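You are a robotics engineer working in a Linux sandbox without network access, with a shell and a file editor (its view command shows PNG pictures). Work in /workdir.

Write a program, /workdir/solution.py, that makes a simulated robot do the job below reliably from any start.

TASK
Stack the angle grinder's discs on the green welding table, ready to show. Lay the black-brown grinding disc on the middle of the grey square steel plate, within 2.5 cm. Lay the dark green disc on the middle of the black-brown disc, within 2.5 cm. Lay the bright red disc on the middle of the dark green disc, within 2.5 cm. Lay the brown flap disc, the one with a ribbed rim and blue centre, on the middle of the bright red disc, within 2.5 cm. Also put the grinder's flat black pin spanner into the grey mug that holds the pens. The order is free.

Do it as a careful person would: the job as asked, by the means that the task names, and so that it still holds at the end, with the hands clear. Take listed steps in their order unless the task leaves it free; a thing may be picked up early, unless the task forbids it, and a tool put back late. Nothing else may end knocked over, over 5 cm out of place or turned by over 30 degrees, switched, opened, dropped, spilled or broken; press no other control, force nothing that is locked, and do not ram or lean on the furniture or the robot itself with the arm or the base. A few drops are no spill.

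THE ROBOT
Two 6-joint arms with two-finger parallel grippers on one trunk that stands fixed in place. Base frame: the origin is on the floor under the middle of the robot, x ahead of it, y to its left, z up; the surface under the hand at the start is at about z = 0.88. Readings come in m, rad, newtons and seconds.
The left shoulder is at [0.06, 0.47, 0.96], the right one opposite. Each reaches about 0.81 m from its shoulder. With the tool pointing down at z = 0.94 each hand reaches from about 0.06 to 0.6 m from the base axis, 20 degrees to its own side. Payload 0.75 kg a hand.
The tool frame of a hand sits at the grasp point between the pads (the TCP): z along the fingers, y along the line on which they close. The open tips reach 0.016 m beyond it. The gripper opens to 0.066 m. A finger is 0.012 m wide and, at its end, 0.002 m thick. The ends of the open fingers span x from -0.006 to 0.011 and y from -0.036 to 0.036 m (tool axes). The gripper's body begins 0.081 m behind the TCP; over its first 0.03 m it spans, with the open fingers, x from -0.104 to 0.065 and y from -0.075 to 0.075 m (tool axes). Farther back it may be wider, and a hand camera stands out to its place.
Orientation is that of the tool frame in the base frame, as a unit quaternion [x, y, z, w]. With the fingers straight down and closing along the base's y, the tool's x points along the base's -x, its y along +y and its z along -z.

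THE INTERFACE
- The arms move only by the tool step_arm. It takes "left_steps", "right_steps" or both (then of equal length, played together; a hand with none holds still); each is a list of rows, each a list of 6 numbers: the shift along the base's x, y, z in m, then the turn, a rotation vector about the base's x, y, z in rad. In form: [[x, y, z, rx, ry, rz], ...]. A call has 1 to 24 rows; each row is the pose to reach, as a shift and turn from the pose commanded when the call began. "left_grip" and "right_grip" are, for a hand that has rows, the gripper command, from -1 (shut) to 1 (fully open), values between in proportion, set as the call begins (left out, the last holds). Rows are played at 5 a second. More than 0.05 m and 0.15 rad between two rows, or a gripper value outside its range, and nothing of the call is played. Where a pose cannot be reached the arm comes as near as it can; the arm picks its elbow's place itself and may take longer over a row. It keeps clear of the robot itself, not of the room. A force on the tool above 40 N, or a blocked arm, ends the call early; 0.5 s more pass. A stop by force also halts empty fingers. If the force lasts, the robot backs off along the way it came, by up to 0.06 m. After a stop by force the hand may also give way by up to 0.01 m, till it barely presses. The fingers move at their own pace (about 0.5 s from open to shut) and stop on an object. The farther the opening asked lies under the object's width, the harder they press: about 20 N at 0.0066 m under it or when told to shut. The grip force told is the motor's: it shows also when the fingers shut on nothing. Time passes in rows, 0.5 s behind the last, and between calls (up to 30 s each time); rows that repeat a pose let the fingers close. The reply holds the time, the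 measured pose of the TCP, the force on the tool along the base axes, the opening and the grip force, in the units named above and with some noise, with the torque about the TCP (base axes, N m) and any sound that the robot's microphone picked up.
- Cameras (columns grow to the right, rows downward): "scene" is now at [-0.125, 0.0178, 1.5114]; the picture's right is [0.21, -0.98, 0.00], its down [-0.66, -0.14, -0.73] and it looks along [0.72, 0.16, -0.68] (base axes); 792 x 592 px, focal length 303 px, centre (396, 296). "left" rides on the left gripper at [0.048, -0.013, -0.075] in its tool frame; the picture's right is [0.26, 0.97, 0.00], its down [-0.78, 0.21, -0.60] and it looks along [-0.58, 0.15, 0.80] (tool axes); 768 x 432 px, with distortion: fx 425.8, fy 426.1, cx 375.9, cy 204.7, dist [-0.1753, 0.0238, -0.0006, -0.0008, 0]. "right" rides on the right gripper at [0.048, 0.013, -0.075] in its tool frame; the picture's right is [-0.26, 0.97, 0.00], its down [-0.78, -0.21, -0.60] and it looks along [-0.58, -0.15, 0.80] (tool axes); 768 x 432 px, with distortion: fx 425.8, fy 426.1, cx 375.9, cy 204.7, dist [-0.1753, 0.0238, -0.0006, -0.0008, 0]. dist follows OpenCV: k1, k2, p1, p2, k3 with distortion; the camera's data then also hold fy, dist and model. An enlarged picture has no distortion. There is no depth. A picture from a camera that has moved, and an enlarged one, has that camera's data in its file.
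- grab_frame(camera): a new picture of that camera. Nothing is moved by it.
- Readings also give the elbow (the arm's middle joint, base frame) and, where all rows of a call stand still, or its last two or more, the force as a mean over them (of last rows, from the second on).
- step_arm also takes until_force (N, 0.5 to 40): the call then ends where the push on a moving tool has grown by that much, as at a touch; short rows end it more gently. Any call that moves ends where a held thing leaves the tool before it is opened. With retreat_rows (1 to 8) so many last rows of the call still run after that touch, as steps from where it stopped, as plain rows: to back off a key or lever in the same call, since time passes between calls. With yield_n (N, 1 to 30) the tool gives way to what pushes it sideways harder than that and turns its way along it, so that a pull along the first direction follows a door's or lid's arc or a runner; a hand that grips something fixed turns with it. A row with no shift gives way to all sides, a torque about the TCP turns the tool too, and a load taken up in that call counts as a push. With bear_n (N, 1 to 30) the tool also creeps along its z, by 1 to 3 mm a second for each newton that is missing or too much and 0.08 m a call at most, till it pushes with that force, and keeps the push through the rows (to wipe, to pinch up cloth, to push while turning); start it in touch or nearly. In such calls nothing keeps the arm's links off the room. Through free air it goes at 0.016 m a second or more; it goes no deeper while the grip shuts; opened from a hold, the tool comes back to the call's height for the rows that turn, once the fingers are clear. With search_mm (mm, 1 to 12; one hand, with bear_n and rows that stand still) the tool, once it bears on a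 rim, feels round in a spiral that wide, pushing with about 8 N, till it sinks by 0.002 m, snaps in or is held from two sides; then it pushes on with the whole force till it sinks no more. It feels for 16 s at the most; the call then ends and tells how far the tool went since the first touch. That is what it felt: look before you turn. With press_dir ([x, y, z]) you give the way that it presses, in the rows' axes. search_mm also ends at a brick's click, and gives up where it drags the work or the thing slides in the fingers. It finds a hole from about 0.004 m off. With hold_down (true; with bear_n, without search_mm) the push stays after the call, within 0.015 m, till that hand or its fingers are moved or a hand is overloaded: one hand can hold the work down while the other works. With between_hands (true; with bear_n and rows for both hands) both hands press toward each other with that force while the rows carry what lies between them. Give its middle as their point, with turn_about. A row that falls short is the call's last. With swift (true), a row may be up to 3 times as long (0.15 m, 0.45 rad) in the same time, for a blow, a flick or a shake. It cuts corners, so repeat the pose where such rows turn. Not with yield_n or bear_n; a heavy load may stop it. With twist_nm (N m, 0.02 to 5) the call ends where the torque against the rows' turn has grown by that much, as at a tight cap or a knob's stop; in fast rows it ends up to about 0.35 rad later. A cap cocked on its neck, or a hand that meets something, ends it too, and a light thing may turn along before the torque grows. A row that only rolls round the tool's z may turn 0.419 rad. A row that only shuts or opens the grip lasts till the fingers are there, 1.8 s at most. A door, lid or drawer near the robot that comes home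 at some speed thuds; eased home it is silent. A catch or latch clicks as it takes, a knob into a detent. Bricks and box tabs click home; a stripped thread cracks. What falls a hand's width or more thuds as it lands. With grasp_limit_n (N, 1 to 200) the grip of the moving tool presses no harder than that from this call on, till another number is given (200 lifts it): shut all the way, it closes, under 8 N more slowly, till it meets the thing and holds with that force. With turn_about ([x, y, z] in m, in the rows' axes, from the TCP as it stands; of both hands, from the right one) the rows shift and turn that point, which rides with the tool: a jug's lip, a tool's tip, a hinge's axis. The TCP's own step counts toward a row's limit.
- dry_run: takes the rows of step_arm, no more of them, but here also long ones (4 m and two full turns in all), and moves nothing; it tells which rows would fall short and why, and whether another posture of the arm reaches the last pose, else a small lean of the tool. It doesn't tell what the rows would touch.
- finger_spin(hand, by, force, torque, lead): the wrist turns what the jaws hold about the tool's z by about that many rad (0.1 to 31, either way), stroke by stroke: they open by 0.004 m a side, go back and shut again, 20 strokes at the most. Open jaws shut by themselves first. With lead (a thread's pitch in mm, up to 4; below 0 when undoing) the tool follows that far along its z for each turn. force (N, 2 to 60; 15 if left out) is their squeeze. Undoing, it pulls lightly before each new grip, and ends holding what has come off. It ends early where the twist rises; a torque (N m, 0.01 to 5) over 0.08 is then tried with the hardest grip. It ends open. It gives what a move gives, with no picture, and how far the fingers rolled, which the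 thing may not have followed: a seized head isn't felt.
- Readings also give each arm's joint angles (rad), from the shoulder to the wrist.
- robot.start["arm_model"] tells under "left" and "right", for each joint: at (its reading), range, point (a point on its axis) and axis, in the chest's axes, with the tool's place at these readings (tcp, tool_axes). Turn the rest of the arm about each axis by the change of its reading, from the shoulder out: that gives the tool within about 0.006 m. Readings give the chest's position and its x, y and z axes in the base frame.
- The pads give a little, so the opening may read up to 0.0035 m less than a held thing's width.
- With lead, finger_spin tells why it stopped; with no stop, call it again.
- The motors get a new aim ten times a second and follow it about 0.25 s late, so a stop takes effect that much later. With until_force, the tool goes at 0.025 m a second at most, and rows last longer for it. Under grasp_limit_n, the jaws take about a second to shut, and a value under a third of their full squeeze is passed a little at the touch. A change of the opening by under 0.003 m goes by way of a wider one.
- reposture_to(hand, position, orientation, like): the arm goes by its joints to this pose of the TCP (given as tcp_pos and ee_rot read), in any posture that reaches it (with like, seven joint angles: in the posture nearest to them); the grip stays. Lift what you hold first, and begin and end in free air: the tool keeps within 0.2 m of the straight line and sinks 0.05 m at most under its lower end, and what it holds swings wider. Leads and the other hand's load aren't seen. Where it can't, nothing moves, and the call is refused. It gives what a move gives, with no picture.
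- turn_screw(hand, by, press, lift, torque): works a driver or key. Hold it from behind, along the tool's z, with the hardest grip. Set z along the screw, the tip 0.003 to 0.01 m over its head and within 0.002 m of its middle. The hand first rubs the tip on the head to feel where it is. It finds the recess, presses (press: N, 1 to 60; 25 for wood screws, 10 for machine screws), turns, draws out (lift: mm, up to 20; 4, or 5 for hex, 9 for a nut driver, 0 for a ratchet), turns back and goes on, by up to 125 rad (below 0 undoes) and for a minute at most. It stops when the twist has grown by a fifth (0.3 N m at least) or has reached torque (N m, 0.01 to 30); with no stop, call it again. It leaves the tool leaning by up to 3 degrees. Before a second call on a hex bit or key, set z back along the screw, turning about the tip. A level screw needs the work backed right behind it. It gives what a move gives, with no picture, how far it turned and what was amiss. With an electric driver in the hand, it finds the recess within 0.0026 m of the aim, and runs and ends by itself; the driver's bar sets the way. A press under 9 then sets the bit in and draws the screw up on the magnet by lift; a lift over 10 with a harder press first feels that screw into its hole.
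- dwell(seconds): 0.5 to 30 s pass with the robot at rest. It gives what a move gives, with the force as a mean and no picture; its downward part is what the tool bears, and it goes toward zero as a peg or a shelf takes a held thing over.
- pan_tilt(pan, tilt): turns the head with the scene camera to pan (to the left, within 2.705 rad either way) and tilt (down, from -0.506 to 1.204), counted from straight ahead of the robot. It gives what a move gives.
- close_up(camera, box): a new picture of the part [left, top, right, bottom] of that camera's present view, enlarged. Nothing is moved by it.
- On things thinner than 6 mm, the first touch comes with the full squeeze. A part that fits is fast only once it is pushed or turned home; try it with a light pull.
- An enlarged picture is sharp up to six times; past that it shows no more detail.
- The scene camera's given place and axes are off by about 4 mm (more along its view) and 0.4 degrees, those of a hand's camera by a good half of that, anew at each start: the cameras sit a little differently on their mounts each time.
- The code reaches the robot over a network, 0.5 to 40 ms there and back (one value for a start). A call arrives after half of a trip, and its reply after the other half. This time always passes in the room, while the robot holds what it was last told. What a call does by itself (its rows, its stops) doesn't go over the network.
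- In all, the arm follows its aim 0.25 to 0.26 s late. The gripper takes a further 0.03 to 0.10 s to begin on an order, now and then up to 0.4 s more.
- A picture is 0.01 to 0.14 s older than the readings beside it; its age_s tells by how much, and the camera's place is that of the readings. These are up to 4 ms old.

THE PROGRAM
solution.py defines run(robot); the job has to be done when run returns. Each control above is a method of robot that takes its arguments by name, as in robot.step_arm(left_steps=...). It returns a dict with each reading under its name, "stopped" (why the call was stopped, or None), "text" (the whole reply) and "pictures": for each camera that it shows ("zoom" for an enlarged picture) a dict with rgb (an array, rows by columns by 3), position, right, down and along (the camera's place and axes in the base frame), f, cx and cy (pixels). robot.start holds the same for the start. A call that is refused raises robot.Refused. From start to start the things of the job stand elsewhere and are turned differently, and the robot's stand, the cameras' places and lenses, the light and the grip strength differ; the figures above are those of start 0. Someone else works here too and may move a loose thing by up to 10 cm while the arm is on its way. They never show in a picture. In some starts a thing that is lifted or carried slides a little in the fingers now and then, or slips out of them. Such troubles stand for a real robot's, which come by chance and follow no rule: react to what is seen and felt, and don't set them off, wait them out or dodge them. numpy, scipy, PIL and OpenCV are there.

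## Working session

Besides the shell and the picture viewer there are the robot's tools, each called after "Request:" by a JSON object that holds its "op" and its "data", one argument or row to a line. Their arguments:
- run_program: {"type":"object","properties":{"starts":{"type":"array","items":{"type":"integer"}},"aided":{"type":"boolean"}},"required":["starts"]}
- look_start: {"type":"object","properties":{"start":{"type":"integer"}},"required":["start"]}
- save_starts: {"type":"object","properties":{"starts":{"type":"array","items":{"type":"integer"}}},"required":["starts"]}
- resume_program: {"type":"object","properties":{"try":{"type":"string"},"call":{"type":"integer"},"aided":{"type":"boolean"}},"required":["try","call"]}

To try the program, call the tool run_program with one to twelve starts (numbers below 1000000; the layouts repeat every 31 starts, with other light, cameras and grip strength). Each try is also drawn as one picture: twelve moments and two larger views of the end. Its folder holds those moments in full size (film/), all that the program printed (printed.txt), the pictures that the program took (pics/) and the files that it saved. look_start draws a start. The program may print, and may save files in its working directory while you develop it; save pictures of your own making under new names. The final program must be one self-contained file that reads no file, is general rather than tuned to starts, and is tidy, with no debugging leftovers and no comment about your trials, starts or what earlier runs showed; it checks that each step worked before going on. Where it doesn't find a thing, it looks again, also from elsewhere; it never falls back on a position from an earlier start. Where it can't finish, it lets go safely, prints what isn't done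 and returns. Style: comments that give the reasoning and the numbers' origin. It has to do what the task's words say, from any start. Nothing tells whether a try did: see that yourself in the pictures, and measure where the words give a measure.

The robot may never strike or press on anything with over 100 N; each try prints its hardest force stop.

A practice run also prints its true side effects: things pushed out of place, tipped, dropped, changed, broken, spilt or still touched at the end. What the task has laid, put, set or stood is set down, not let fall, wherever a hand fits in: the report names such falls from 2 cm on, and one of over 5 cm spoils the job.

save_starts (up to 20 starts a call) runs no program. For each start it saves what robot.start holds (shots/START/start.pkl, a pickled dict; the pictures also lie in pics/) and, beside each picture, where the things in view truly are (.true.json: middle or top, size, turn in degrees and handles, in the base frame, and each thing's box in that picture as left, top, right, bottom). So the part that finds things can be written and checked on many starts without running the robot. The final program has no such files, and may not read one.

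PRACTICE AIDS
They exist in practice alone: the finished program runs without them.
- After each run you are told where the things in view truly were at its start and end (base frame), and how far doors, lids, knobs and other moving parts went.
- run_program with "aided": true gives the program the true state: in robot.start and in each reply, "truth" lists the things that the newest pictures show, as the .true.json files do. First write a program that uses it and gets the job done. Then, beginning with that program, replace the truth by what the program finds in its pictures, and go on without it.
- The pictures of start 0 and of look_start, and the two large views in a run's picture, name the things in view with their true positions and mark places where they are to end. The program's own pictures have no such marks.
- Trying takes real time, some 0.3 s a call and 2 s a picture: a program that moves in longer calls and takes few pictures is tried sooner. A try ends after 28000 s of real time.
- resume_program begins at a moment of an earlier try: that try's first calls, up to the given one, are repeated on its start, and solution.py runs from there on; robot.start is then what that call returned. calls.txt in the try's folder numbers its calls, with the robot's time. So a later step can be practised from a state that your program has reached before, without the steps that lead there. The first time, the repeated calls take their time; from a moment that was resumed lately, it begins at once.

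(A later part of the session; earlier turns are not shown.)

```bash
cd /workdir; cat src/10_base.py src/20_vision.py
```

```text
from collections import Counter, namedtuple
from dataclasses import dataclass
from itertools import product

import cv2
import numpy as np
from scipy.optimize import least_squares
from scipy.spatial.transform import Rotation

TABLE_Z = 0.88
UP = np.array([0.0, 0.0, 1.0])
FINGERS_DOWN = np.diag([-1.0, 1.0, -1.0])


# ---------------------------------------------------------------- geometry

def unit(v):
    v = np.asarray(v, float)
    return v / np.linalg.norm(v, axis=-1, keepdims=True)


def turn(vector):
    return Rotation.from_rotvec(vector).as_matrix()


def turn_vector(matrix):
    return Rotation.from_matrix(matrix).as_rotvec()


def swing(a, b):
    """Rotation vector of the shortest turn from direction a to direction b."""
    axis = np.cross(a, b)
    size = np.linalg.norm(axis)
    return axis / max(size, 1e-12) * np.arctan2(size, np.dot(a, b))


def wrap(angle):
    return (angle + np.pi) % (2 * np.pi) - np.pi


def heading(angle):
    """Level unit vector(s) at this angle from the x axis."""
    angle = np.asarray(angle, float)
    return np.stack([np.cos(angle), np.sin(angle), 0 * angle], axis=-1)


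def bearing(v):
    return np.arctan2(v[1], v[0])


def apart(a, b):
    """Distance seen from above."""
    return float(np.hypot(a[0] - b[0], a[1] - b[1]))


class Pose:
    """A place p and axes R (as columns). Calling it maps points out of its frame."""

    def __init__(self, p, R=None):
        self.p = np.array(p, float)
        self.R = np.eye(3) if R is None else np.array(R, float)

    def __call__(self, points):
        return np.asarray(points, float) @ self.R.T + self.p

    def __mul__(self, other):
        return Pose(self(other.p), self.R @ other.R)

    def inverse(self):
        return Pose(-self.p @ self.R, self.R.T)

    def shifted(self, by):
        return Pose(self.p + by, self.R)


def tool_axes(yaw, lean=(0, 0, 0)):
    """Fingers down, turned by yaw about the vertical, then leaned by a rotation vector."""
    return turn(lean) @ turn(UP * yaw) @ FINGERS_DOWN


def split(pose):
    """A tool pose as place, yaw and lean."""
    lean = swing(-UP, pose.R[:, 2])
    return np.r_[pose.p, bearing(-(turn(-lean) @ pose.R)[:, 0]), lean]


def blend(a, b, share):
    """The tool pose part of the way from a to b."""
    return Pose(a.p + share * (b.p - a.p), turn(share * turn_vector(b.R @ a.R.T)) @ a.R)


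def leaning(point, place, yaw, lean):
    """The tool pose that has one of its points at a place, the fingers leaning toward yaw."""
    R = tool_axes(yaw, heading(yaw - np.pi / 2) * lean)
    return Pose(place - R @ point, R)


class View:
    """A picture with its camera."""

    def __init__(self, picture):
        self.rgb = np.asarray(picture["rgb"], np.float32)
        axes = np.column_stack([picture["right"], picture["down"], picture["along"]])
        self.pose = Pose(picture["position"], Rotation.from_matrix(axes).as_matrix())
        self.focal = np.array([picture["f"], picture.get("fy", picture["f"])], float)
        self.centre = np.array([picture["cx"], picture["cy"]], float)
        self.dist = np.array(picture.get("dist", np.zeros(5)), float)
        self.free = np.ones(self.rgb.shape[:2], np.float32)  # 0 where the robot hides the room

    def project(self, points):
        c = self.pose.inverse()(points)
        depth = np.maximum(c[..., 2], 1e-3)
        x, y = c[..., 0] / depth, c[..., 1] / depth
        k1, k2, p1, p2, k3 = self.dist
        r2 = x * x + y * y
        gain = 1 + r2 * (k1 + r2 * (k2 + r2 * k3))
        bent = np.stack([x * gain + 2 * p1 * x * y + p2 * (r2 + 2 * x * x),
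                         y * gain + 2 * p2 * x * y + p1 * (r2 + 2 * y * y)], axis=-1)
        return np.clip(bent * self.focal + self.centre, -1e4, 1e4)

    def sample(self, image, points):
        """An image's values at a two-dimensional array of points in space; 0 outside it."""
        return cv2.remap(image, self.project(points).astype(np.float32), None, cv2.INTER_LINEAR)

    def shows(self, points):
        return self.sample(self.free, points) > 0.99


    def hide(self, corners):
        """Marks the part of the picture behind a convex body as not showing the room."""
        outline = np.vstack([np.linspace(a, b, 12) for a in corners for b in corners])
        hull = cv2.convexHull(self.project(outline).astype(np.int32))
        cv2.fillConvexPoly(self.free, hull, 0)
        cv2.polylines(self.free, [hull], True, 0, 7)

    def at_height(self, pose, z):
        """A pose slid along the line of sight to a height."""
        ray = pose.p - self.pose.p
        return pose.shifted(ray * (z - pose.p[2]) / ray[2])

# ---------------------------------------------------------------- seeing

TABLE_COLOUR = np.array([0.845, 1.0, 0.82], np.float32)   # the paint, with its green set to 1
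PALE, TABLE, LIGHT, BLUE, BROWN, GREY = range(6)


def develop(picture, paints):
    """A view with exposure and colour cast taken out by the table's paint, and its edge features.

    Sheen tints the paint in some views, so the cast is the median over the camera's list of paints.
    """
    view = View(picture)
    rgb = cv2.GaussianBlur(view.rgb, (0, 0), 0.8)
    few = rgb[::4, ::4].reshape(-1, 3)
    r, g, b = few.T
    paint = few[(2 * g > 1.1 * (r + b + 8)) & (abs(r - b) < 0.14 * g)]
    if len(paint) > 100:
        paints.append(np.median(paint, axis=0))
    known = np.array(paints or [110 * TABLE_COLOUR])
    view.colour = rgb * TABLE_COLOUR / (np.median(known / known[:, 1:2], axis=0) * known[-1, 1])
    r, g, b = np.moveaxis(view.colour, -1, 0)
    view.features = [view.colour.min(axis=-1), 5 * np.maximum(g - np.maximum(r, b), 0), g.copy(),
                     np.maximum(b - r, 0), 2 * np.maximum(r - g, -0.2),
                     np.clip(3 * np.log((2 * b + 0.1) / (r + g + 0.1)), -0.5, 0.25)]
    return view


def circle(radius, z, feature, rise, count, depth=0.0):
    """Edge points, one a row: place, outward direction, feature, its sign outward, depth of the side."""
    out = heading(np.linspace(0, 2 * np.pi, count, endpoint=False))
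    return np.c_[out * radius + UP * z, out, np.tile([feature, rise, depth], (count, 1))]


def polygon(corners, feature, rise, depth):
    """Edge points every 3 mm round anticlockwise corners."""
    corners = np.c_[corners, np.zeros(len(corners))]
    rows = []
    for a, b in zip(corners, np.roll(corners, -1, axis=0)):
        for p in np.linspace(a, b, int(np.linalg.norm(b - a) / 0.003 + 1.5))[1:-1]:
            rows.append(np.r_[p, np.cross(unit(b - a), UP), feature, rise, depth])
    return np.array(rows)


def fit_edges(view, edges, guess, slack, reaches):
    """Moves a thing's pose until its edges lie on those in the picture."""
    slack = np.asarray(slack, float)
    x = np.zeros(6)

    def pose_at(x):
        return Pose(guess.p + x[:3] * slack[:3], turn(x[3:] * slack[3:]) @ guess.R)

    for reach in reaches:
        pose = pose_at(x)
        local, out = edges[:, :3].copy(), edges[:, 3:6]
        # Where a side faces the camera, the outline is that side's lower edge.
        local[:, 2] -= edges[:, 8] * (np.sum((pose.inverse()(view.pose.p) - local) * out, axis=1) > 0)
        at = view.project(pose(local))
        tangent = unit(view.project(pose(local + 1e-4 * np.cross(UP, out))) - at + 1e-12)
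        normal = tangent[:, ::-1] * [1, -1]
        normal *= np.sign(np.sum((view.project(pose(local + 1e-4 * out)) - at) * normal, axis=1))[:, None]
        span = max(reach * view.focal[0] / np.linalg.norm(pose.p - view.pose.p), 2.5)
        steps = np.arange(-span - 1.5, span + 1.6, 0.25)
        lines = (at[:, None] + steps[:, None] * normal[:, None]).astype(np.float32)
        values = np.zeros(lines.shape[:2])
        for feature in set(edges[:, 6]):
            own = edges[:, 6] == feature
            values[own] = cv2.remap(view.features[int(feature)], lines[own], None, cv2.INTER_CUBIC)
        rise = (values[:, 12:] - values[:, :-12]) * edges[:, 7:8]
        best = rise.argmax(axis=1)
        shown = cv2.remap(view.free, lines, None, cv2.INTER_NEAREST).min(axis=1) > 0
        found = shown & (rise.max(axis=1) > 0.08) & (best > 0) & (best < rise.shape[1] - 1)
        if found.sum() < 12:
            return guess, 0.0
        target = lines[np.arange(len(lines)), best + 6][found]
        soft = max(span / 6, 0.7)

        def misses(x):
            return np.sum((view.project(pose_at(x)(local[found])) - target) * normal[found], axis=1)

        def costs(x):
            m = misses(x)
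            return np.r_[np.sign(m) * np.sqrt(np.log1p((m / soft) ** 2)), x]

        x = least_squares(costs, x, method="lm", xtol=1e-4, ftol=1e-4).x
    fitting = np.sum(abs(misses(x)) < 1.5)
    view.dbg = (at, target, misses(x), edges[found])  # DEV
    return pose_at(x), fitting / max(shown.sum(), 0.4 * len(edges))


# Colours as ranges of log(red / green), log(blue / green) and brightness (the table's is 1).
COLOURS = {
    "table": ((-0.24, -0.09), (-0.30, -0.11), (0.5, 1.6)),
    "steel": ((-0.10, 0.15), (-0.10, 0.15), (1.05, 9.0)),
    "black-brown": ((-0.02, 0.14), (-0.05, 0.06), (0.45, 0.95)),
    "dark green": ((-0.90, -0.20), (-0.09, 0.08), (0.40, 1.2)),
    "red": ((0.55, 2.00), (-0.70, 0.00), (0.40, 1.6)),
    "brown": ((0.25, 0.55), (-0.15, 0.02), (0.35, 1.3)),
    "pale blue": ((-1.50, -0.03), (0.06, 0.80), (0.85, 9.0)),
    "plate": ((-0.22, 0.00), (0.05, 0.28), (0.60, 2.2)),
    "black": ((-0.10, 0.12), (-0.10, 0.16), (0.05, 0.56)),
    "grey": ((-0.10, 0.05), (-0.03, 0.13), (0.20, 3.0)),
    "yellow cap": ((-0.10, 0.35), (-4.00, -0.55), (0.50, 9.0)),
    "blue cap": ((-3.00, -0.35), (0.25, 1.50), (0.30, 9.0)),
    "green cap": ((-3.00, -0.45), (-1.00, -0.15), (0.30, 9.0)),
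}
PEN_CAPS = ("yellow cap", "blue cap", "green cap")


def likeness(colour, name):
    """From 0 to 1 for each pixel: how well it lies within the ranges of a colour, or of one of several."""
    if isinstance(name, tuple):
        return np.max([likeness(colour, each) for each in name], axis=0)
    r, g, b = np.moveaxis(colour + 0.03, -1, 0)
    like = 1.0
    for value, (low, high), blur in zip((np.log(r / g), np.log(b / g), g - 0.03), COLOURS[name], (0.05, 0.05, 0.1)):
        like = like * np.clip(np.minimum(value - low, high - value) / blur + 0.5, 0, 1)
    return like.astype(np.float32)


def annulus(inner, outer):
    return lambda x, y: (np.hypot(x, y) >= inner) & (np.hypot(x, y) <= outer)


def square(half):
    return lambda x, y: np.maximum(abs(x), abs(y)) <= half


def tee(grown):
    return lambda x, y: (((abs(x) <= 0.059 + grown) & (abs(y) <= 0.011 + grown))
                         | ((abs(x + 0.05) <= 0.009 + grown) & (abs(y) <= 0.02 + grown)))


def between(inner, outer):
    return lambda x, y: outer(x, y) & ~inner(x, y)


# A region of a thing, so far under its top, of which this share has a colour (negative: lacks it).
Patch = namedtuple("Patch", "region colour share depth", defaults=(1.0, 0.0))


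@dataclass(eq=False)
class Thing:
    """What a thing looks like. Its frame sits in the middle of its top."""
    name: str
    radius: float
    height: float       # of its top over the table
    patches: list       # the first one has the main colour
    core: list          # edges that can be told from afar, fitted first
    edges: list         # further edges
    posts: list         # upright cylinders round it: x, y, z of the top, radius
    period: float = 0   # the turn after which it looks the same; 0 for a round thing


def grinding_disc(colour, radius, height):
    return Thing(colour + " disc", radius, height,
                 [Patch(annulus(0.021, 0.9 * radius), colour), Patch(annulus(0.0125, 0.0172), "steel")],
                 [circle(BORE, 0, PALE, 1, 40), circle(0.0187, 0, PALE, -1, 60)],
                 [circle(radius, 0, TABLE, 1, 100, height)], [[0, 0, 0, radius]])


# Sizes as measured on the things. Grinding discs have a 22 mm bore in a 37 mm steel ring.
BORE = 0.011
BLACK = grinding_disc("black-brown", 0.0575, 0.005)
GREEN = grinding_disc("dark green", 0.055, 0.005)
RED = grinding_disc("red", 0.0575, 0.006)
# The flap disc's label lies in a well, so on the near side the flaps make its outline.
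FLAP = Thing("flap disc", 0.0575, 0.011,
             [Patch(annulus(0.035, 0.054), "brown"), Patch(annulus(0.014, 0.027), "pale blue", 1, 0.005)],
             [circle(0.0312, -0.0078, PALE, -1, 80, -0.0056), circle(0.0571, -0.001, BROWN, -1, 120, 0.0017)],
             [circle(0.016, -0.0037, BLUE, -1, 50, 0.001)], [[0, 0, 0, 0.0575]])
# The plate is 100 mm square; its blue-grey face ends at a pale bevel.
CORNERS = np.array([[1, 1], [-1, 1], [-1, -1], [1, -1]])
PLATE = Thing("steel plate", 0.071, 0.006,
              [Patch(square(0.047), "plate"), Patch(between(square(0.055), square(0.063)), "plate", -1)],
              [polygon(0.0492 * CORNERS, BLUE, -1, 0)], [],
              [[0, 0, 0, 0.05]] + [[x, y, 0, 0.022] for x, y in 0.032 * CORNERS], np.pi / 2)
# The spanner's x runs from its head (18 by 40 mm) along its shaft (100 by 22 mm) to its foot.
SPANNER = Thing("pin spanner", 0.062, 0.003,
                [Patch(tee(-0.002), "black"), Patch(between(tee(0.004), tee(0.011)), "black", -1)],
                [polygon([[0.059, -0.011], [0.059, 0.011], [-0.041, 0.011], [-0.041, 0.02], [-0.059, 0.02],
                          [-0.059, -0.02], [-0.041, -0.02], [-0.041, -0.011]], LIGHT, 1, 0.003)], [],
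                [[x, 0, 0, 0.013] for x in np.linspace(-0.03, 0.048, 6)]
                + [[-0.05, y, 0, 0.011] for y in (-0.011, 0.011)], 2 * np.pi)
FOOT = np.array([0.059, 0.0, -0.0015])
# The mug is 92 mm tall, stands on a 5 mm sheet and is grey for its upper 57 mm. Its posts
# take in the pens and, on whichever side it is, the handle.
MUG_INSIDE, MUG_DEPTH, PENS_ABOVE = 0.0365, 0.087, 0.043
MUG = Thing("pen mug", 0.04, 0.097,
            [Patch(annulus(0.028, 0.039), "grey"), Patch(annulus(0.028, 0.039), "grey", 1, 0.045),
             Patch(annulus(0.043, 0.05), "grey", -0.8), Patch(annulus(0, 0.034), PEN_CAPS, 0.08, -0.015)],
            [circle(0.04, 0, GREY, -1, 80, 0.057)], [circle(MUG_INSIDE, 0, LIGHT, 1, 80)],
            [[0, 0, PENS_ABOVE + 0.01, 0.05], [0, 0, -0.01, 0.078]])
STACK = [PLATE, BLACK, GREEN, RED, FLAP]
CELL = 0.002


def grid(half_x, half_y):
    x, y = (np.arange(-round(h / CELL), round(h / CELL) + 1) * CELL for h in (half_x, half_y))
    return np.stack(np.meshgrid(x, y, [0.0], indexing="ij"), axis=-1)[:, :, 0]


def sums(image, region, thing, yaw):
    """For each cell, the sum of an image over a region laid there at this yaw; and its count of cells."""
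    local = grid(thing.radius + 0.02, thing.radius + 0.02) @ turn(UP * yaw)
    kernel = region(local[..., 0], local[..., 1]).astype(np.float32)
    return cv2.filter2D(image, -1, kernel, borderType=cv2.BORDER_CONSTANT), kernel.sum()


def best_pose(thing, points, scores_at):
    """The highest score over a grid of places and a thing's yaws, and the pose that has it."""
    best = (0.0, None)
    for yaw in np.arange(0, max(thing.period, 0.01), np.radians(6)):
        scores = scores_at(yaw)
        if scores.max() > best[0]:
            best = (scores.max(), Pose(points[np.unravel_index(scores.argmax(), scores.shape)], turn(UP * yaw)))
    return best


def match_colours(view, thing, middle, half):
    """A score up to 1 for a thing's colour patches within a level rectangle, and the best pose."""
    points = grid(half[0] + thing.radius, half[1] + thing.radius) + middle
    images = []
    for patch in thing.patches:
        shown = view.shows(points - UP * patch.depth).astype(np.float32)
        like = likeness(view.sample(view.colour, points - UP * patch.depth), patch.colour)
        images.append(np.dstack([shown * (like if patch.share > 0 else 1 - like), shown]))

    def scores_at(yaw):
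        scores = 1.0
        for patch, image in zip(thing.patches, images):
            total, cells = sums(image, patch.region, thing, yaw)
            like, shown = np.moveaxis(total / cells, -1, 0)
            # What the picture does not show counts a little less than half.
            scores = scores * np.minimum(like / abs(patch.share) + 0.4 * (1 - shown), 1) * (shown > 0.3)
        return scores

    return best_pose(thing, points, scores_at)


def locate(view, thing, middle, half=(0.04, 0.04), rise=0.01, tilt=0.05, least=0.3):
    """A thing's pose near a place (None if it is not there) and a mark up to 1 for how well it fits.

    Its height and tilt may be off by about rise and tilt; its colours must score least or more.
    """
    score, pose = match_colours(view, thing, middle, half)
    view.q = (round(score, 2),)  # DEV
    if score < least:
        return None, 0.0
    slack = [0.02, 0.02, rise, tilt, tilt, 0.2 if thing.period else 1e-3]
    pose = fit_edges(view, np.vstack(thing.core), pose, slack[:3] + [1e-3, 1e-3, slack[5]], [0.007, 0.004])[0]
    pose, share = fit_edges(view, np.vstack(thing.core + thing.edges), pose, slack, [0.004, 0.002, 0.001])
    view.q = (round(score, 2), round(share, 2))  # DEV
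    return (pose, score * share) if share > 0.35 else (None, 0.0)


def locate_under(view, thing, z, covers):
    """Where a covered thing lies, by what sticks out from under the discs on it; None if little does."""
    points = grid(0.14, 0.14) + np.r_[covers[0][1].p[:2], z]
    votes = (likeness(view.sample(view.colour, points), thing.patches[0].colour) - 0.5) * view.shows(points)
    rays = points - view.pose.p
    for cover, place in covers:
        for level in (place.p[2], place.p[2] - cover.height):
            crossing = points + rays * (level - z) / rays[..., 2:]
            votes *= np.linalg.norm((crossing - place.p)[..., :2], axis=-1) > cover.radius + 0.002
    region = square(0.049) if thing is PLATE else thing.patches[0].region
    score, pose = best_pose(thing, points, lambda yaw: sums(votes, region, thing, yaw)[0])
    view.q = (round(score, 1),)  # DEV
    return pose if 2 * score * CELL ** 2 > 6e-4 else None       # 6 square centimetres


def pen_caps(view, mug):
    """The points that the pens' caps take up over a mug seen from above."""
    points = grid(0.044, 0.044) + mug.p + UP * PENS_ABOVE / 2
    caps = (likeness(view.sample(view.colour, points), PEN_CAPS) > 0.5).astype(np.uint8)
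    caps = caps & (cv2.blur(caps * 9, (3, 3)) > 4)
    return (points[caps > 0] - mug.p) * [1, 1, 0]


def rim_hidden(view, mug):
    """What length of a mug's bright rim is hidden by something black, seen from above."""
    points = mug(0.038 * heading(np.radians([np.arange(360)])))
    light = view.sample(view.colour, points).max(axis=-1)[view.shows(points)]
    return np.radians(np.sum(light < 0.6 * np.median(light))) * 0.038
```

```bash
cd /workdir; cat src/30_arm.py
```

```text
# ---------------------------------------------------------------- the arms

# The hand in the tool frame, as fitted to its outline in the pictures. Finger points are those of
# the +y finger, with y counted from its tip. The outline runs down the front edge, across the tip
# and up the back edge.
TOE = np.array([0.0087, 0.0, 0.016])    # the corner of the tips that is lowest when the hand leans
HEEL = np.array([-0.0016, 0.0, 0.016])  # the other corner, which then points ahead
FINGER_OUTLINE = np.array([[0.0125, 0.015, -0.009], TOE, HEEL, [-0.0161, 0.004, -0.024]])
FINGER_BODY = np.array([TOE, HEEL, [0.017, 0.033, -0.039], [-0.031, 0.008, -0.064], [-0.01, 0.05, -0.07],
                        [0.025, 0.04, -0.06], [0.025, 0.005, -0.04]])
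# Balls (x, y, z, radius) round a finger, and round the bracket, camera, rail and wrist.
FINGER_BALLS = np.array([[0.0035, 0.002, 0.011, 0.006], [0.0, 0.007, -0.008, 0.013], [-0.004, 0.016, -0.035, 0.023]])
HAND_BALLS = np.array([[-0.085, 0, -0.09, 0.038], [0.052, 0, -0.085, 0.02], [-0.015, 0.075, -0.1, 0.035],
                       [-0.015, -0.075, -0.1, 0.035], [-0.01, 0, -0.1, 0.04], [0, 0, -0.15, 0.04],
                       [0, 0, -0.2, 0.045]])
WRIST = np.array([0.0, 0.0, -0.2])
MAX_OPENING = 0.066
# Measured: a moving joint stops FRICTION short of its command (rad); at the shoulder this grows
# with the arm's weight (per N m), and the weight also pulls shoulder and elbow down by SAG.
FRICTION = np.array([0.0025, 0.006, 0.0065, 0.002, 0.004, 0.003])
FRICTION_PER_NM = np.array([0, 0.0013, 0, 0, 0, 0])
SAG_PER_NM = np.array([0, 0.0024, 0.0014, 0, 0, 0])
JOINTS = [0, 1, 3, 4, 5, 6]             # the third of the seven joints told never moves


class Trouble(Exception):
    """A step did not work out; the caller may look again and retry."""


def fingers(points, opening):
    """Points or balls of one finger, for each of the two at this opening."""
    one = np.array(points)
    one[:, 1] += opening / 2
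    other = one.copy()
    other[:, 1] *= -1
    return one, other


def clearance(pose, opening, posts, load=()):
    """The least gap between a hand (and the balls round its load) and upright posts."""
    balls = np.vstack([HAND_BALLS, *fingers(FINGER_BALLS, opening), *load])
    offset = pose(balls[:, :3])[:, None] - posts[:, :3]
    beside = np.maximum(np.hypot(offset[..., 0], offset[..., 1]) - posts[:, 3], 0)
    return np.min(np.hypot(beside, np.maximum(offset[..., 2], 0)) - balls[:, 3:], initial=1.0)


def play(commands, opening=None):
    """Plays equally long lists of commanded poses, one list for each arm that moves."""
    robot = next(iter(commands)).robot
    for first in range(0, max(map(len, commands.values())), 24):
        order = {}
        for arm, poses in commands.items():
            order[arm.side + "_steps"] = [np.r_[c.p - arm.command.p, turn_vector(c.R @ arm.command.R.T)].tolist()
                                          for c in poses[first:first + 24]]
            if opening is not None:
                order[arm.side + "_grip"] = float(np.clip(2 * opening / MAX_OPENING - 1, -1, 1))
        reply = robot.step_arm(**order)
        for arm, poses in commands.items():
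            arm.note(reply)
            arm.command = poses[first:first + 24][-1]
            if reply["stopped"]:    # the robot now takes the measured pose for the commanded one
                arm.command, arm.aim, arm.push = arm.chain(arm.q)[0], arm.q, np.zeros(6)
        if reply["stopped"]:
            raise Trouble("a move was stopped: " + reply["stopped"])


def move_together(goals, rows):
    """Moves several hands in step, on from their last aims, so that a press between them lasts."""
    play({arm: arm.commands(arm.plan(goal, q=arm.aim, rows=rows), arm.aim) for arm, goal in goals.items()})


class Arm:
    def __init__(self, robot, side):
        self.robot, self.side = robot, side
        start = robot.start
        model = start["arm_model"][side]
        chest = Pose(start["chest position"])
        self.zero = np.array(model["at"])[JOINTS]
        self.limits = np.array(model["range"])[JOINTS]
        self.points = chest(np.array(model["point"])[JOINTS])
        self.axes = unit(np.array(model["axis"])[JOINTS])
        self.home = Pose(chest(model["tcp"]), Rotation.from_matrix(np.array(model["tool_axes"]).T).as_matrix())
        self.shoulder = self.points[1]
        # Here the hand hides none of the table from the scene camera.
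        self.parked = Pose([0.28, 0.53 * np.sign(self.shoulder[1]), 1.12], FINGERS_DOWN)
        self.told_mount = self.home.inverse() * View(start["pictures"][side]).pose
        self.mount, self.mount_shifts, self.paints = self.told_mount, [], []
        self.errors = np.zeros(12)      # see true_tool and true_camera
        self.sightings = []
        self.trim = np.zeros(6)         # shift and turn added to commands, learnt from where moves end
        self.push = np.zeros(6)         # the way each joint is being pushed through its friction
        self.command = Pose(self.command_for(self.zero).p, FINGERS_DOWN)
        self.q = self.aim = self.zero
        self.note(start)

    def chain(self, q):
        """The tool's pose at these joint angles, and each joint's axis and a point on it."""
        link, axes, points = Pose(np.zeros(3)), [], []
        for axis, point, angle in zip(self.axes, self.points, q - self.zero):
            axes.append(link.R @ axis)
            points.append(link(point))
            R = cv2.Rodrigues(axis * angle)[0]
            link = link * Pose(point - R @ point, R)
        return link * self.home, np.array(axes), np.array(points)

    def solve(self, goal, q, damping=1e-3, rounds=15):
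        """Joint angles near q for a tool pose, and how far they miss it (m, 1 rad = 0.2 m)."""
        weight = np.array([1, 1, 1, 0.2, 0.2, 0.2])
        for _ in range(rounds):
            tool, axes, points = self.chain(q)
            miss = np.r_[goal.p - tool.p, turn_vector(goal.R @ tool.R.T)] * weight
            if np.linalg.norm(miss) < 2e-5:
                break
            J = np.vstack([np.cross(axes, tool.p - points).T, axes.T]) * weight[:, None]
            step = np.linalg.solve(J.T @ J + damping ** 2 * np.eye(6), J.T @ miss)
            q = q + step * min(1, 0.5 / abs(step).max())
        return q, np.linalg.norm(miss)

    def note(self, reply):
        told = Pose(reply[self.side + "_tcp_pos"], Rotation.from_quat(reply[self.side + "_ee_rot"]).as_matrix())
        self.q = self.solve(told, np.array(reply[self.side + "_joint angles"])[JOINTS], 0.05, 2)[0]
        self.opening = reply[self.side + "_width"]
        self.force = np.array(reply[self.side + "_contact_force"])  # DEV

    def true_tool(self, q, errors):
        """The readings are off by a fixed angle in each joint and a shift of the whole arm."""
        return self.chain(q + errors[:6])[0].shifted(errors[6:9])

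    def true_camera(self, q, errors):
        return self.true_tool(q, errors) * Pose(self.mount.p, turn(errors[9:]) @ self.mount.R)

    @property
    def tool(self):
        return self.true_tool(self.q, self.errors)

    def calibrate(self, seen, known, turned):
        """Refits the errors to one more thing that lies flat: as the hand sees it, and where it is."""
        self.sightings.append((self.q, seen, known, turned))
        # The errors' usual sizes, after the robot's description: degrees in the wrist, less elsewhere.
        spread = np.array([0.02, 0.015, 0.02, 0.05, 0.04, 0.05] + [0.008] * 3 + [0.005] * 3)

        def costs(x):
            misses = []
            for q, seen, known, turned in self.sightings:
                pose = self.true_camera(q, x * spread) * seen
                misses += [(pose.p - known.p) / [0.002, 0.002, 0.001], pose.R[:2, 2] / 0.007,
                           [turned * turn_vector(pose.R @ known.R.T)[2] / 0.015]]
            m = np.concatenate(misses)
            return np.r_[np.sign(m) * 2 * np.sqrt(np.log1p(m * m / 4)), x]   # outliers count little

        self.errors = least_squares(costs, self.errors / spread, method="lm", ftol=1e-3).x * spread

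    def strain(self, pose):
        """How awkward a pose is for the arm, 0 if not at all.

        Upper arm and forearm are 0.303 m each. As they straighten, the elbow's friction (3.6 N m
        in the readings) shows as ever more force on the tool, till 40 N stop the move.
        """
        reach = np.linalg.norm(pose(WRIST) - self.shoulder)
        if reach > 0.595 or apart(pose(WRIST), self.shoulder) < 0.1:
            return np.inf
        newtons = 3.6 / np.sqrt(0.303 ** 2 - reach ** 2 / 4)
        return max((newtons - 20) / 6, (0.27 - reach) / 0.035, 0) ** 2

    def cost(self, pose, opening, posts):
        """The strain of a pose, with more for a twisted wrist and for gaps under 12 mm to the posts."""
        twist = wrap(bearing(-pose.R[:, 0]) - bearing(pose(WRIST) - self.shoulder))
        strain = self.strain(pose) if abs(twist) < 2.5 else np.inf
        gap = clearance(pose, opening, posts) if strain < np.inf else 0
        return strain + (twist / 1.5) ** 2 + (max(0.012 - gap, 0) / 0.005) ** 2 if gap > -0.003 else np.inf

    def plan(self, goal, pace=0.03, q=None, rows=None):
        """Joint waypoints of a straight move, from where the arm is or from q; pace is in m a row."""
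        first = self.q if q is None else q
        begin = split(self.true_tool(first, self.errors))
        change = split(goal) - begin
        short = wrap(change[3])
        for yaw in (short, short - 2 * np.pi * np.sign(short)):     # the wrist may have to go the long way
            change[3] = yaw
            count = rows or int(max(np.linalg.norm(change[:3]) / pace, np.linalg.norm(change[3:]) / 0.115)) + 1
            path, q = [], first
            for s in np.linspace(begin, begin + change, count + 1)[1:]:
                q, miss = self.solve(Pose(s[:3] - self.errors[6:9], tool_axes(s[3], s[4:])), q + self.errors[:6])
                q = q - self.errors[:6]
                if miss > 0.002 or np.any(q < self.limits[:, 0]) or np.any(q > self.limits[:, 1]):
                    break
                path.append(q)
            else:
                return path
        raise Trouble("the %s hand cannot reach there" % self.side)

    def command_for(self, q):
        """The pose to command so that the soft joints end at q."""
        tool, axes, points = self.chain(q)
        torque = np.zeros(6)
        for kg, place, n in ((0.8, points[2], 2), (0.55, points[4], 3), (0.9, tool([0, 0, -0.11]), 6)):
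            torque[:n] -= 9.81 * kg * np.cross(axes[:n], place - points[:n])[:, 2]
        pose = self.chain(q - SAG_PER_NM * torque + self.push * (FRICTION + FRICTION_PER_NM * abs(torque)))[0]
        return Pose(pose.p + self.trim[:3], turn(self.trim[3:]) @ pose.R)

    def commands(self, path, before):
        """Poses to command along joint waypoints, each joint beyond its aim by its friction."""
        commands = []
        for q in path:
            moving = abs(q - before) > 0.0012
            self.push = np.where(moving, np.sign(q - before), self.push * 0.7)
            before = np.where(moving, q, before)
            commands.append(self.command_for(q))
        self.aim = path[-1]
        return commands + commands[-1:]

    def move(self, *goals, pace=0.03, within=None, opening=None, free=True):
        """Goes through the goals in turn. A free move ends out of touch, so its miss trims the next."""
        for _ in range(3):
            path = [self.q]
            for goal in goals:
                path += self.plan(goal, pace, path[-1])
            play({self: self.commands(path[1:], self.q)}, opening)
            goals, miss = [goal], np.r_[goal.p - self.tool.p, turn_vector(goal.R @ self.tool.R.T)]
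            if free:
                self.trim += 0.6 * np.clip(miss, -0.02, 0.02) * min(1, 0.006 / np.linalg.norm(miss[:3]))
            if within is None or np.linalg.norm(miss[:3]) < within:
                return

    def lower(self, goal, beyond):
        """Sinks to the goal, and up to so far beyond, till it bears; gives its height over the goal then.

        Friction spoils the force readings, but a hand that bears stays behind its aim.
        """
        height = self.tool.p[2] - goal.p[2]
        aim = 0.001
        while aim > -beyond - 0.004:
            self.move(goal.shifted(UP * aim), pace=0.004, free=False)
            height, before = self.tool.p[2] - goal.p[2], height
            dbg("   lower", round(aim * 1e3, 1), round(height * 1e3, 1), self.force)  # DEV
            if height - aim > 0.0065 or (height - aim > 0.003 and before - height < 0.0008):
                break
            aim -= 0.002
        self.move(goal.shifted(UP * (height - 0.0003)), free=False)     # ease off
        return height

    def grip(self, opening):
        play({self: [self.command] * 3}, opening)

    def withdraw(self, by=0.06):
        """Lifts the fingers out of a bore, then draws them back along their length."""
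        raised = self.tool.shifted(UP * 0.014)
        self.move(raised, pace=0.005, free=False)
        self.move(raised.shifted(-by * raised.R[:, 2]), pace=0.02)

    def look(self, load=None):
        """The hand camera's view. The fingers hide part of it, and so does a load with these corners."""
        view = develop(self.robot.grab_frame(camera=self.side)["pictures"][self.side], self.paints)
        self.q = self.solve(view.pose * self.told_mount.inverse(), self.q, 0.05, 2)[0]
        if len(self.mount_shifts) < 5 and self.opening > 0.064:
            self.find_mount(view)
        view.pose = self.mount
        for corners in fingers(FINGER_BODY, self.opening) + (() if load is None else (load,)):
            view.hide(corners)
        view.pose = self.true_camera(self.q, self.errors)
        REC.mark("look", side=self.side, pose=(view.pose.p, view.pose.R), mount=(self.mount.p, self.mount.R), free=np.packbits(view.free > 0.5))  # DEV
        return view

    def find_mount(self, view):
        """Finds where the camera sits on the hand from the dark outline of the fingers."""
        image = np.log(cv2.GaussianBlur(view.rgb, (0, 0), 1).max(axis=2) + 10)
        points, along = [], []
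        for sign, corners in zip((1, -1), fingers(FINGER_OUTLINE, self.opening)):
            for a, b in zip(corners, corners[1:]):
                points.append(np.linspace(a, b, 16)[2:-2])
                along.append(np.tile(unit(b - a) * sign, (12, 1)))
        points, along = np.vstack(points), np.vstack(along)

        def pixels(shift, p=points):
            view.pose = self.told_mount.shifted(shift)
            return view.project(p)

        shift = np.zeros(3)
        outward = unit(pixels(shift, points + 1e-4 * along) - pixels(shift))[:, ::-1] * [-1, 1]
        for reach in (36, 20, 10, 5):
            steps = np.arange(-reach, reach, 0.25)
            lines = pixels(shift)[:, None] + steps[:, None] * outward[:, None]
            values = cv2.remap(image, lines.astype(np.float32), None, cv2.INTER_LINEAR)
            rise = values[:, 8:] - values[:, :-8]
            edge = lines[np.arange(len(lines)), rise.argmax(axis=1) + 4]
            seen = rise.max(axis=1) > 0.12
            if seen.sum() < 20:
                return
            fit = least_squares(lambda s: np.sum((pixels(s) - edge) * outward, axis=1)[seen], shift,
                                loss="cauchy", f_scale=reach / 8, x_scale=1e-3)
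            shift = fit.x
        dbg("   mount", self.side, (shift * 1e3).round(1), np.sum(abs(fit.fun) < 1.5))  # DEV
        if np.sum(abs(fit.fun) < 1.5) > 0.6 * len(points):
            self.mount_shifts.append(shift)
            self.mount = self.told_mount.shifted(np.median(self.mount_shifts, axis=0))
```

```bash
cd /workdir; cat src/40_table.py; cat dev/common.py dev/log.py
```

```text
# ---------------------------------------------------------------- what lies where

THINGS = STACK + [SPANNER, MUG]
# The part of the table that the hands reach: its middle, and half its depth and width.
WORK_MIDDLE, WORK_HALF = np.array([0.43, 0.0, TABLE_Z]), np.array([0.27, 0.62])


class Table:
    """The things' places, kept up with the scene camera."""

    def __init__(self, robot):
        self.robot = robot
        self.places = {}        # of all things, as last seen
        self.seen = set()       # those that the last survey showed
        self.covered = set()    # those that lie under the next one of the stack
        self.bare = None        # the cells of the work area that show bare table
        self.paints = []
        self.face(0.0, 0.85)

    def face(self, pan, tilt):
        self.robot.pan_tilt(pan=pan, tilt=tilt)
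        self.scene = View(self.robot.grab_frame(camera="scene")["pictures"]["scene"])

    def close_up(self, middle, half, height):
        """An enlarged scene picture of a box that stands on a level rectangle."""
        pixels = self.scene.project(middle + np.array([[*(half * c), z] for c in CORNERS for z in (0, height)]))
        box = np.clip(np.r_[pixels.min(axis=0), pixels.max(axis=0)], 0, np.tile(self.scene.rgb.shape[1::-1], 2))
        reply = self.robot.close_up(camera="scene", box=box.astype(int).tolist())
        return develop(reply["pictures"]["zoom"], self.paints)

    def zoom_on(self, thing, place):
        """A thing's pose and mark from a close-up of the place where it should be."""
        view = self.close_up(place.p - UP * thing.height, np.array([0.1, 0.1]), thing.height + 0.03)
        return locate(view, thing, place.p, tilt=0.001 if thing in (MUG, SPANNER) else 0.03)

    def survey(self, things):
        """Looks for these things in each half of the work area."""
        half = WORK_HALF * [1, 0.55]
        cells = grid(*WORK_HALF) + WORK_MIDDLE
        found, marks = {}, Counter()
        self.bare = np.zeros(cells.shape[:2], bool)
        for side in (-1, 1):
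            middle = WORK_MIDDLE + [0, side * (WORK_HALF - half)[1], 0]
            view = self.close_up(middle + [0.02, 0, 0], half, 0.02)
            self.bare |= likeness(view.sample(view.colour, cells), "table") > 0.3
            for thing in things:
                pose, mark = locate(view, thing, middle + UP * thing.height, half, 0.01, 0.01)
                if mark > marks[thing]:
                    found[thing], marks[thing] = pose, mark
        dbg("survey", {t.name[:5]: round(m, 2) for t, m in marks.items()})  # DEV
        self.update(found)

    def update(self, found):
        """Takes in what was found, and works out where the things are that the stack hides."""
        known = dict(self.places)
        self.seen, covered = set(found), set()
        for thing, pose in found.items():
            # One camera tells a thing's direction far better than its distance, so it is put at
            # the height of the table, or of the pile that it hides.
            pile = []
            for under in STACK[:STACK.index(thing)][::-1] if thing in STACK else []:
                if under in found or under not in known:
                    break
                pile.append(under)
            pose = self.scene.at_height(pose, TABLE_Z + sum(each.height for each in [thing] + pile))
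            if pile and pile[0] not in self.covered and apart(pose.p, known[pile[0]].p) > 0.075:
                pose, pile = self.scene.at_height(pose, TABLE_Z + thing.height), []
            self.places[thing] = Pose(pose.p, turn(UP * bearing(pose.R[:, 0])))
            if pile:
                self.look_under(thing, pile)
                covered.update(pile)
        self.covered = covered
        dbg_places(self)  # DEV

    def look_under(self, top, pile):
        """Finds each layer by what sticks out. If nothing does, it can't be far from the layer on it."""
        covers = [(top, self.places[top])]
        view = self.close_up(np.r_[self.places[top].p[:2], TABLE_Z], np.array([0.15, 0.15]), 0.02)
        for thing in pile:
            cover, place = covers[-1]
            beneath = place.shifted(-UP * cover.height)
            pose = locate_under(view, thing, beneath.p[2], covers)
            dbg("   under", thing.name, view.q, pose and pose.p)  # DEV
            if pose is None:
                pose = self.places[thing]
                pose = pose if apart(pose.p, beneath.p) < 0.02 else Pose(beneath.p, pose.R)
            self.places[thing] = pose
            covers.append((thing, pose))

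    def posts(self, things=THINGS, without=()):
        """Upright cylinders round the things: x, y, z of the top and radius, one a row."""
        return np.reshape([[*self.places[thing](post[:3]), post[3]] for thing in things
                           if thing in self.places and thing not in without for post in thing.posts], (-1, 4))

    def highest(self, thing, way):
        """The top of the highest flat thing that this one passes over along these points."""
        posts = self.posts(without=(thing, MUG))
        gaps = np.linalg.norm(np.array(way)[:, None, :2] - posts[:, :2], axis=-1).min(axis=0) - posts[:, 3]
        return posts[gaps < thing.radius + 0.03, 2].max(initial=TABLE_Z)

    def room(self, thing):
        """A function that tells how far bare table extends round points, were this thing taken away."""
        cells = grid(*WORK_HALF) + WORK_MIDDLE
        bare = self.bare.copy()
        for *centre, radius in self.posts([thing]):
            behind = self.scene.at_height(Pose(centre), TABLE_Z).p
            for middle in (centre, behind):
                bare |= np.linalg.norm((cells - middle)[..., :2], axis=-1) < radius + 0.01
        bare = cv2.morphologyEx(bare.astype(np.uint8), cv2.MORPH_CLOSE, np.ones((7, 7)))    # rust spots
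        for *centre, radius in self.posts(without=[thing]):
            bare[np.linalg.norm((cells - centre)[..., :2], axis=-1) < radius] = 0
        room = CELL * cv2.distanceTransform(np.pad(bare, 1), cv2.DIST_L2, 5)

        def at(points):
            index = np.clip(np.round((points - cells[0, 0])[..., :2] / CELL) + 1, 0, np.array(room.shape) - 1)
            return room[tuple(np.moveaxis(index.astype(int), -1, 0))]

        return at

    def free_spots(self, thing, near):
        """Places where a thing could lie clear of all else and of the table's edge, the nearest first."""
        spots = grid(*WORK_HALF)[::10, ::10].reshape(-1, 3) + WORK_MIDDLE + UP * thing.height
        spots = spots[self.room(thing)(spots) > thing.radius + 0.012]
        return sorted(spots, key=lambda spot: apart(spot, near))

def dbg(*a):
    print(f'[{REC.n}]',*a,file=open('dbg.txt','a'))
TN={PLATE:'square steel plate',BLACK:'worn grinding disc',GREEN:'green grinding disc',RED:'red grinding disc',FLAP:'flap disc',SPANNER:'pin spanner',MUG:'pen mug'}
def dbg_places(T):
    dbg('  places',*[t.name[:4]+('' if t in T.seen else '*' if t in T.covered else '?')+'(%d,%d,%d)'%tuple((T.places[t].p-UP*TABLE_Z)*1e3+.5) for t in THINGS if t in T.places])
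def dbg_sight(arm,t,v,p,known):
    dbg('  see',arm.side,t.name,v.q,*([] if p is None else [((p.p-known.p)*1e3).round(1),np.degrees(p.R[:2,2]).round(1)]))
TRIES=6

# ---- dev only
import pickle, traceback, time
np.set_printoptions(suppress=True, precision=4, linewidth=170, legacy='1.25')
class Rec:
    def __init__(s, robot):
        s._r=robot; s.start=robot.start; s.Refused=robot.Refused; s.log=[('start',{},s.strip(robot.start))]; s.truth={}; s.upd(robot.start); s.n=0; s.last=robot.start
    def strip(s,r):
        r=dict(r); r['pictures']={c:{k:v for k,v in p.items() if k!='rgb'} for c,p in r.get('pictures',{}).items()}; return r
    def upd(s,r):
        for t in r.get('truth') or []: s.truth[t['name']]=t
    def mark(s,tag,**k): s.log.append(('mark:'+tag,dict(k,n=s.n),{}))
    def __getattr__(s,name):
        f=getattr(s._r,name)
        def g(**k):
            r=f(**k); s.n+=1; s.log.append((name,dict(k,n=s.n),s.strip(r))); s.upd(r)
            if 'time_s' in r: s.last=r
            return r
        return g
_run=run
def run(robot):
    global REC
    REC=Rec(robot)
    try: _run(REC)
    except Exception: print('CRASH', traceback.format_exc())
    finally: pickle.dump(REC.log,open('log.pkl','wb'))
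```

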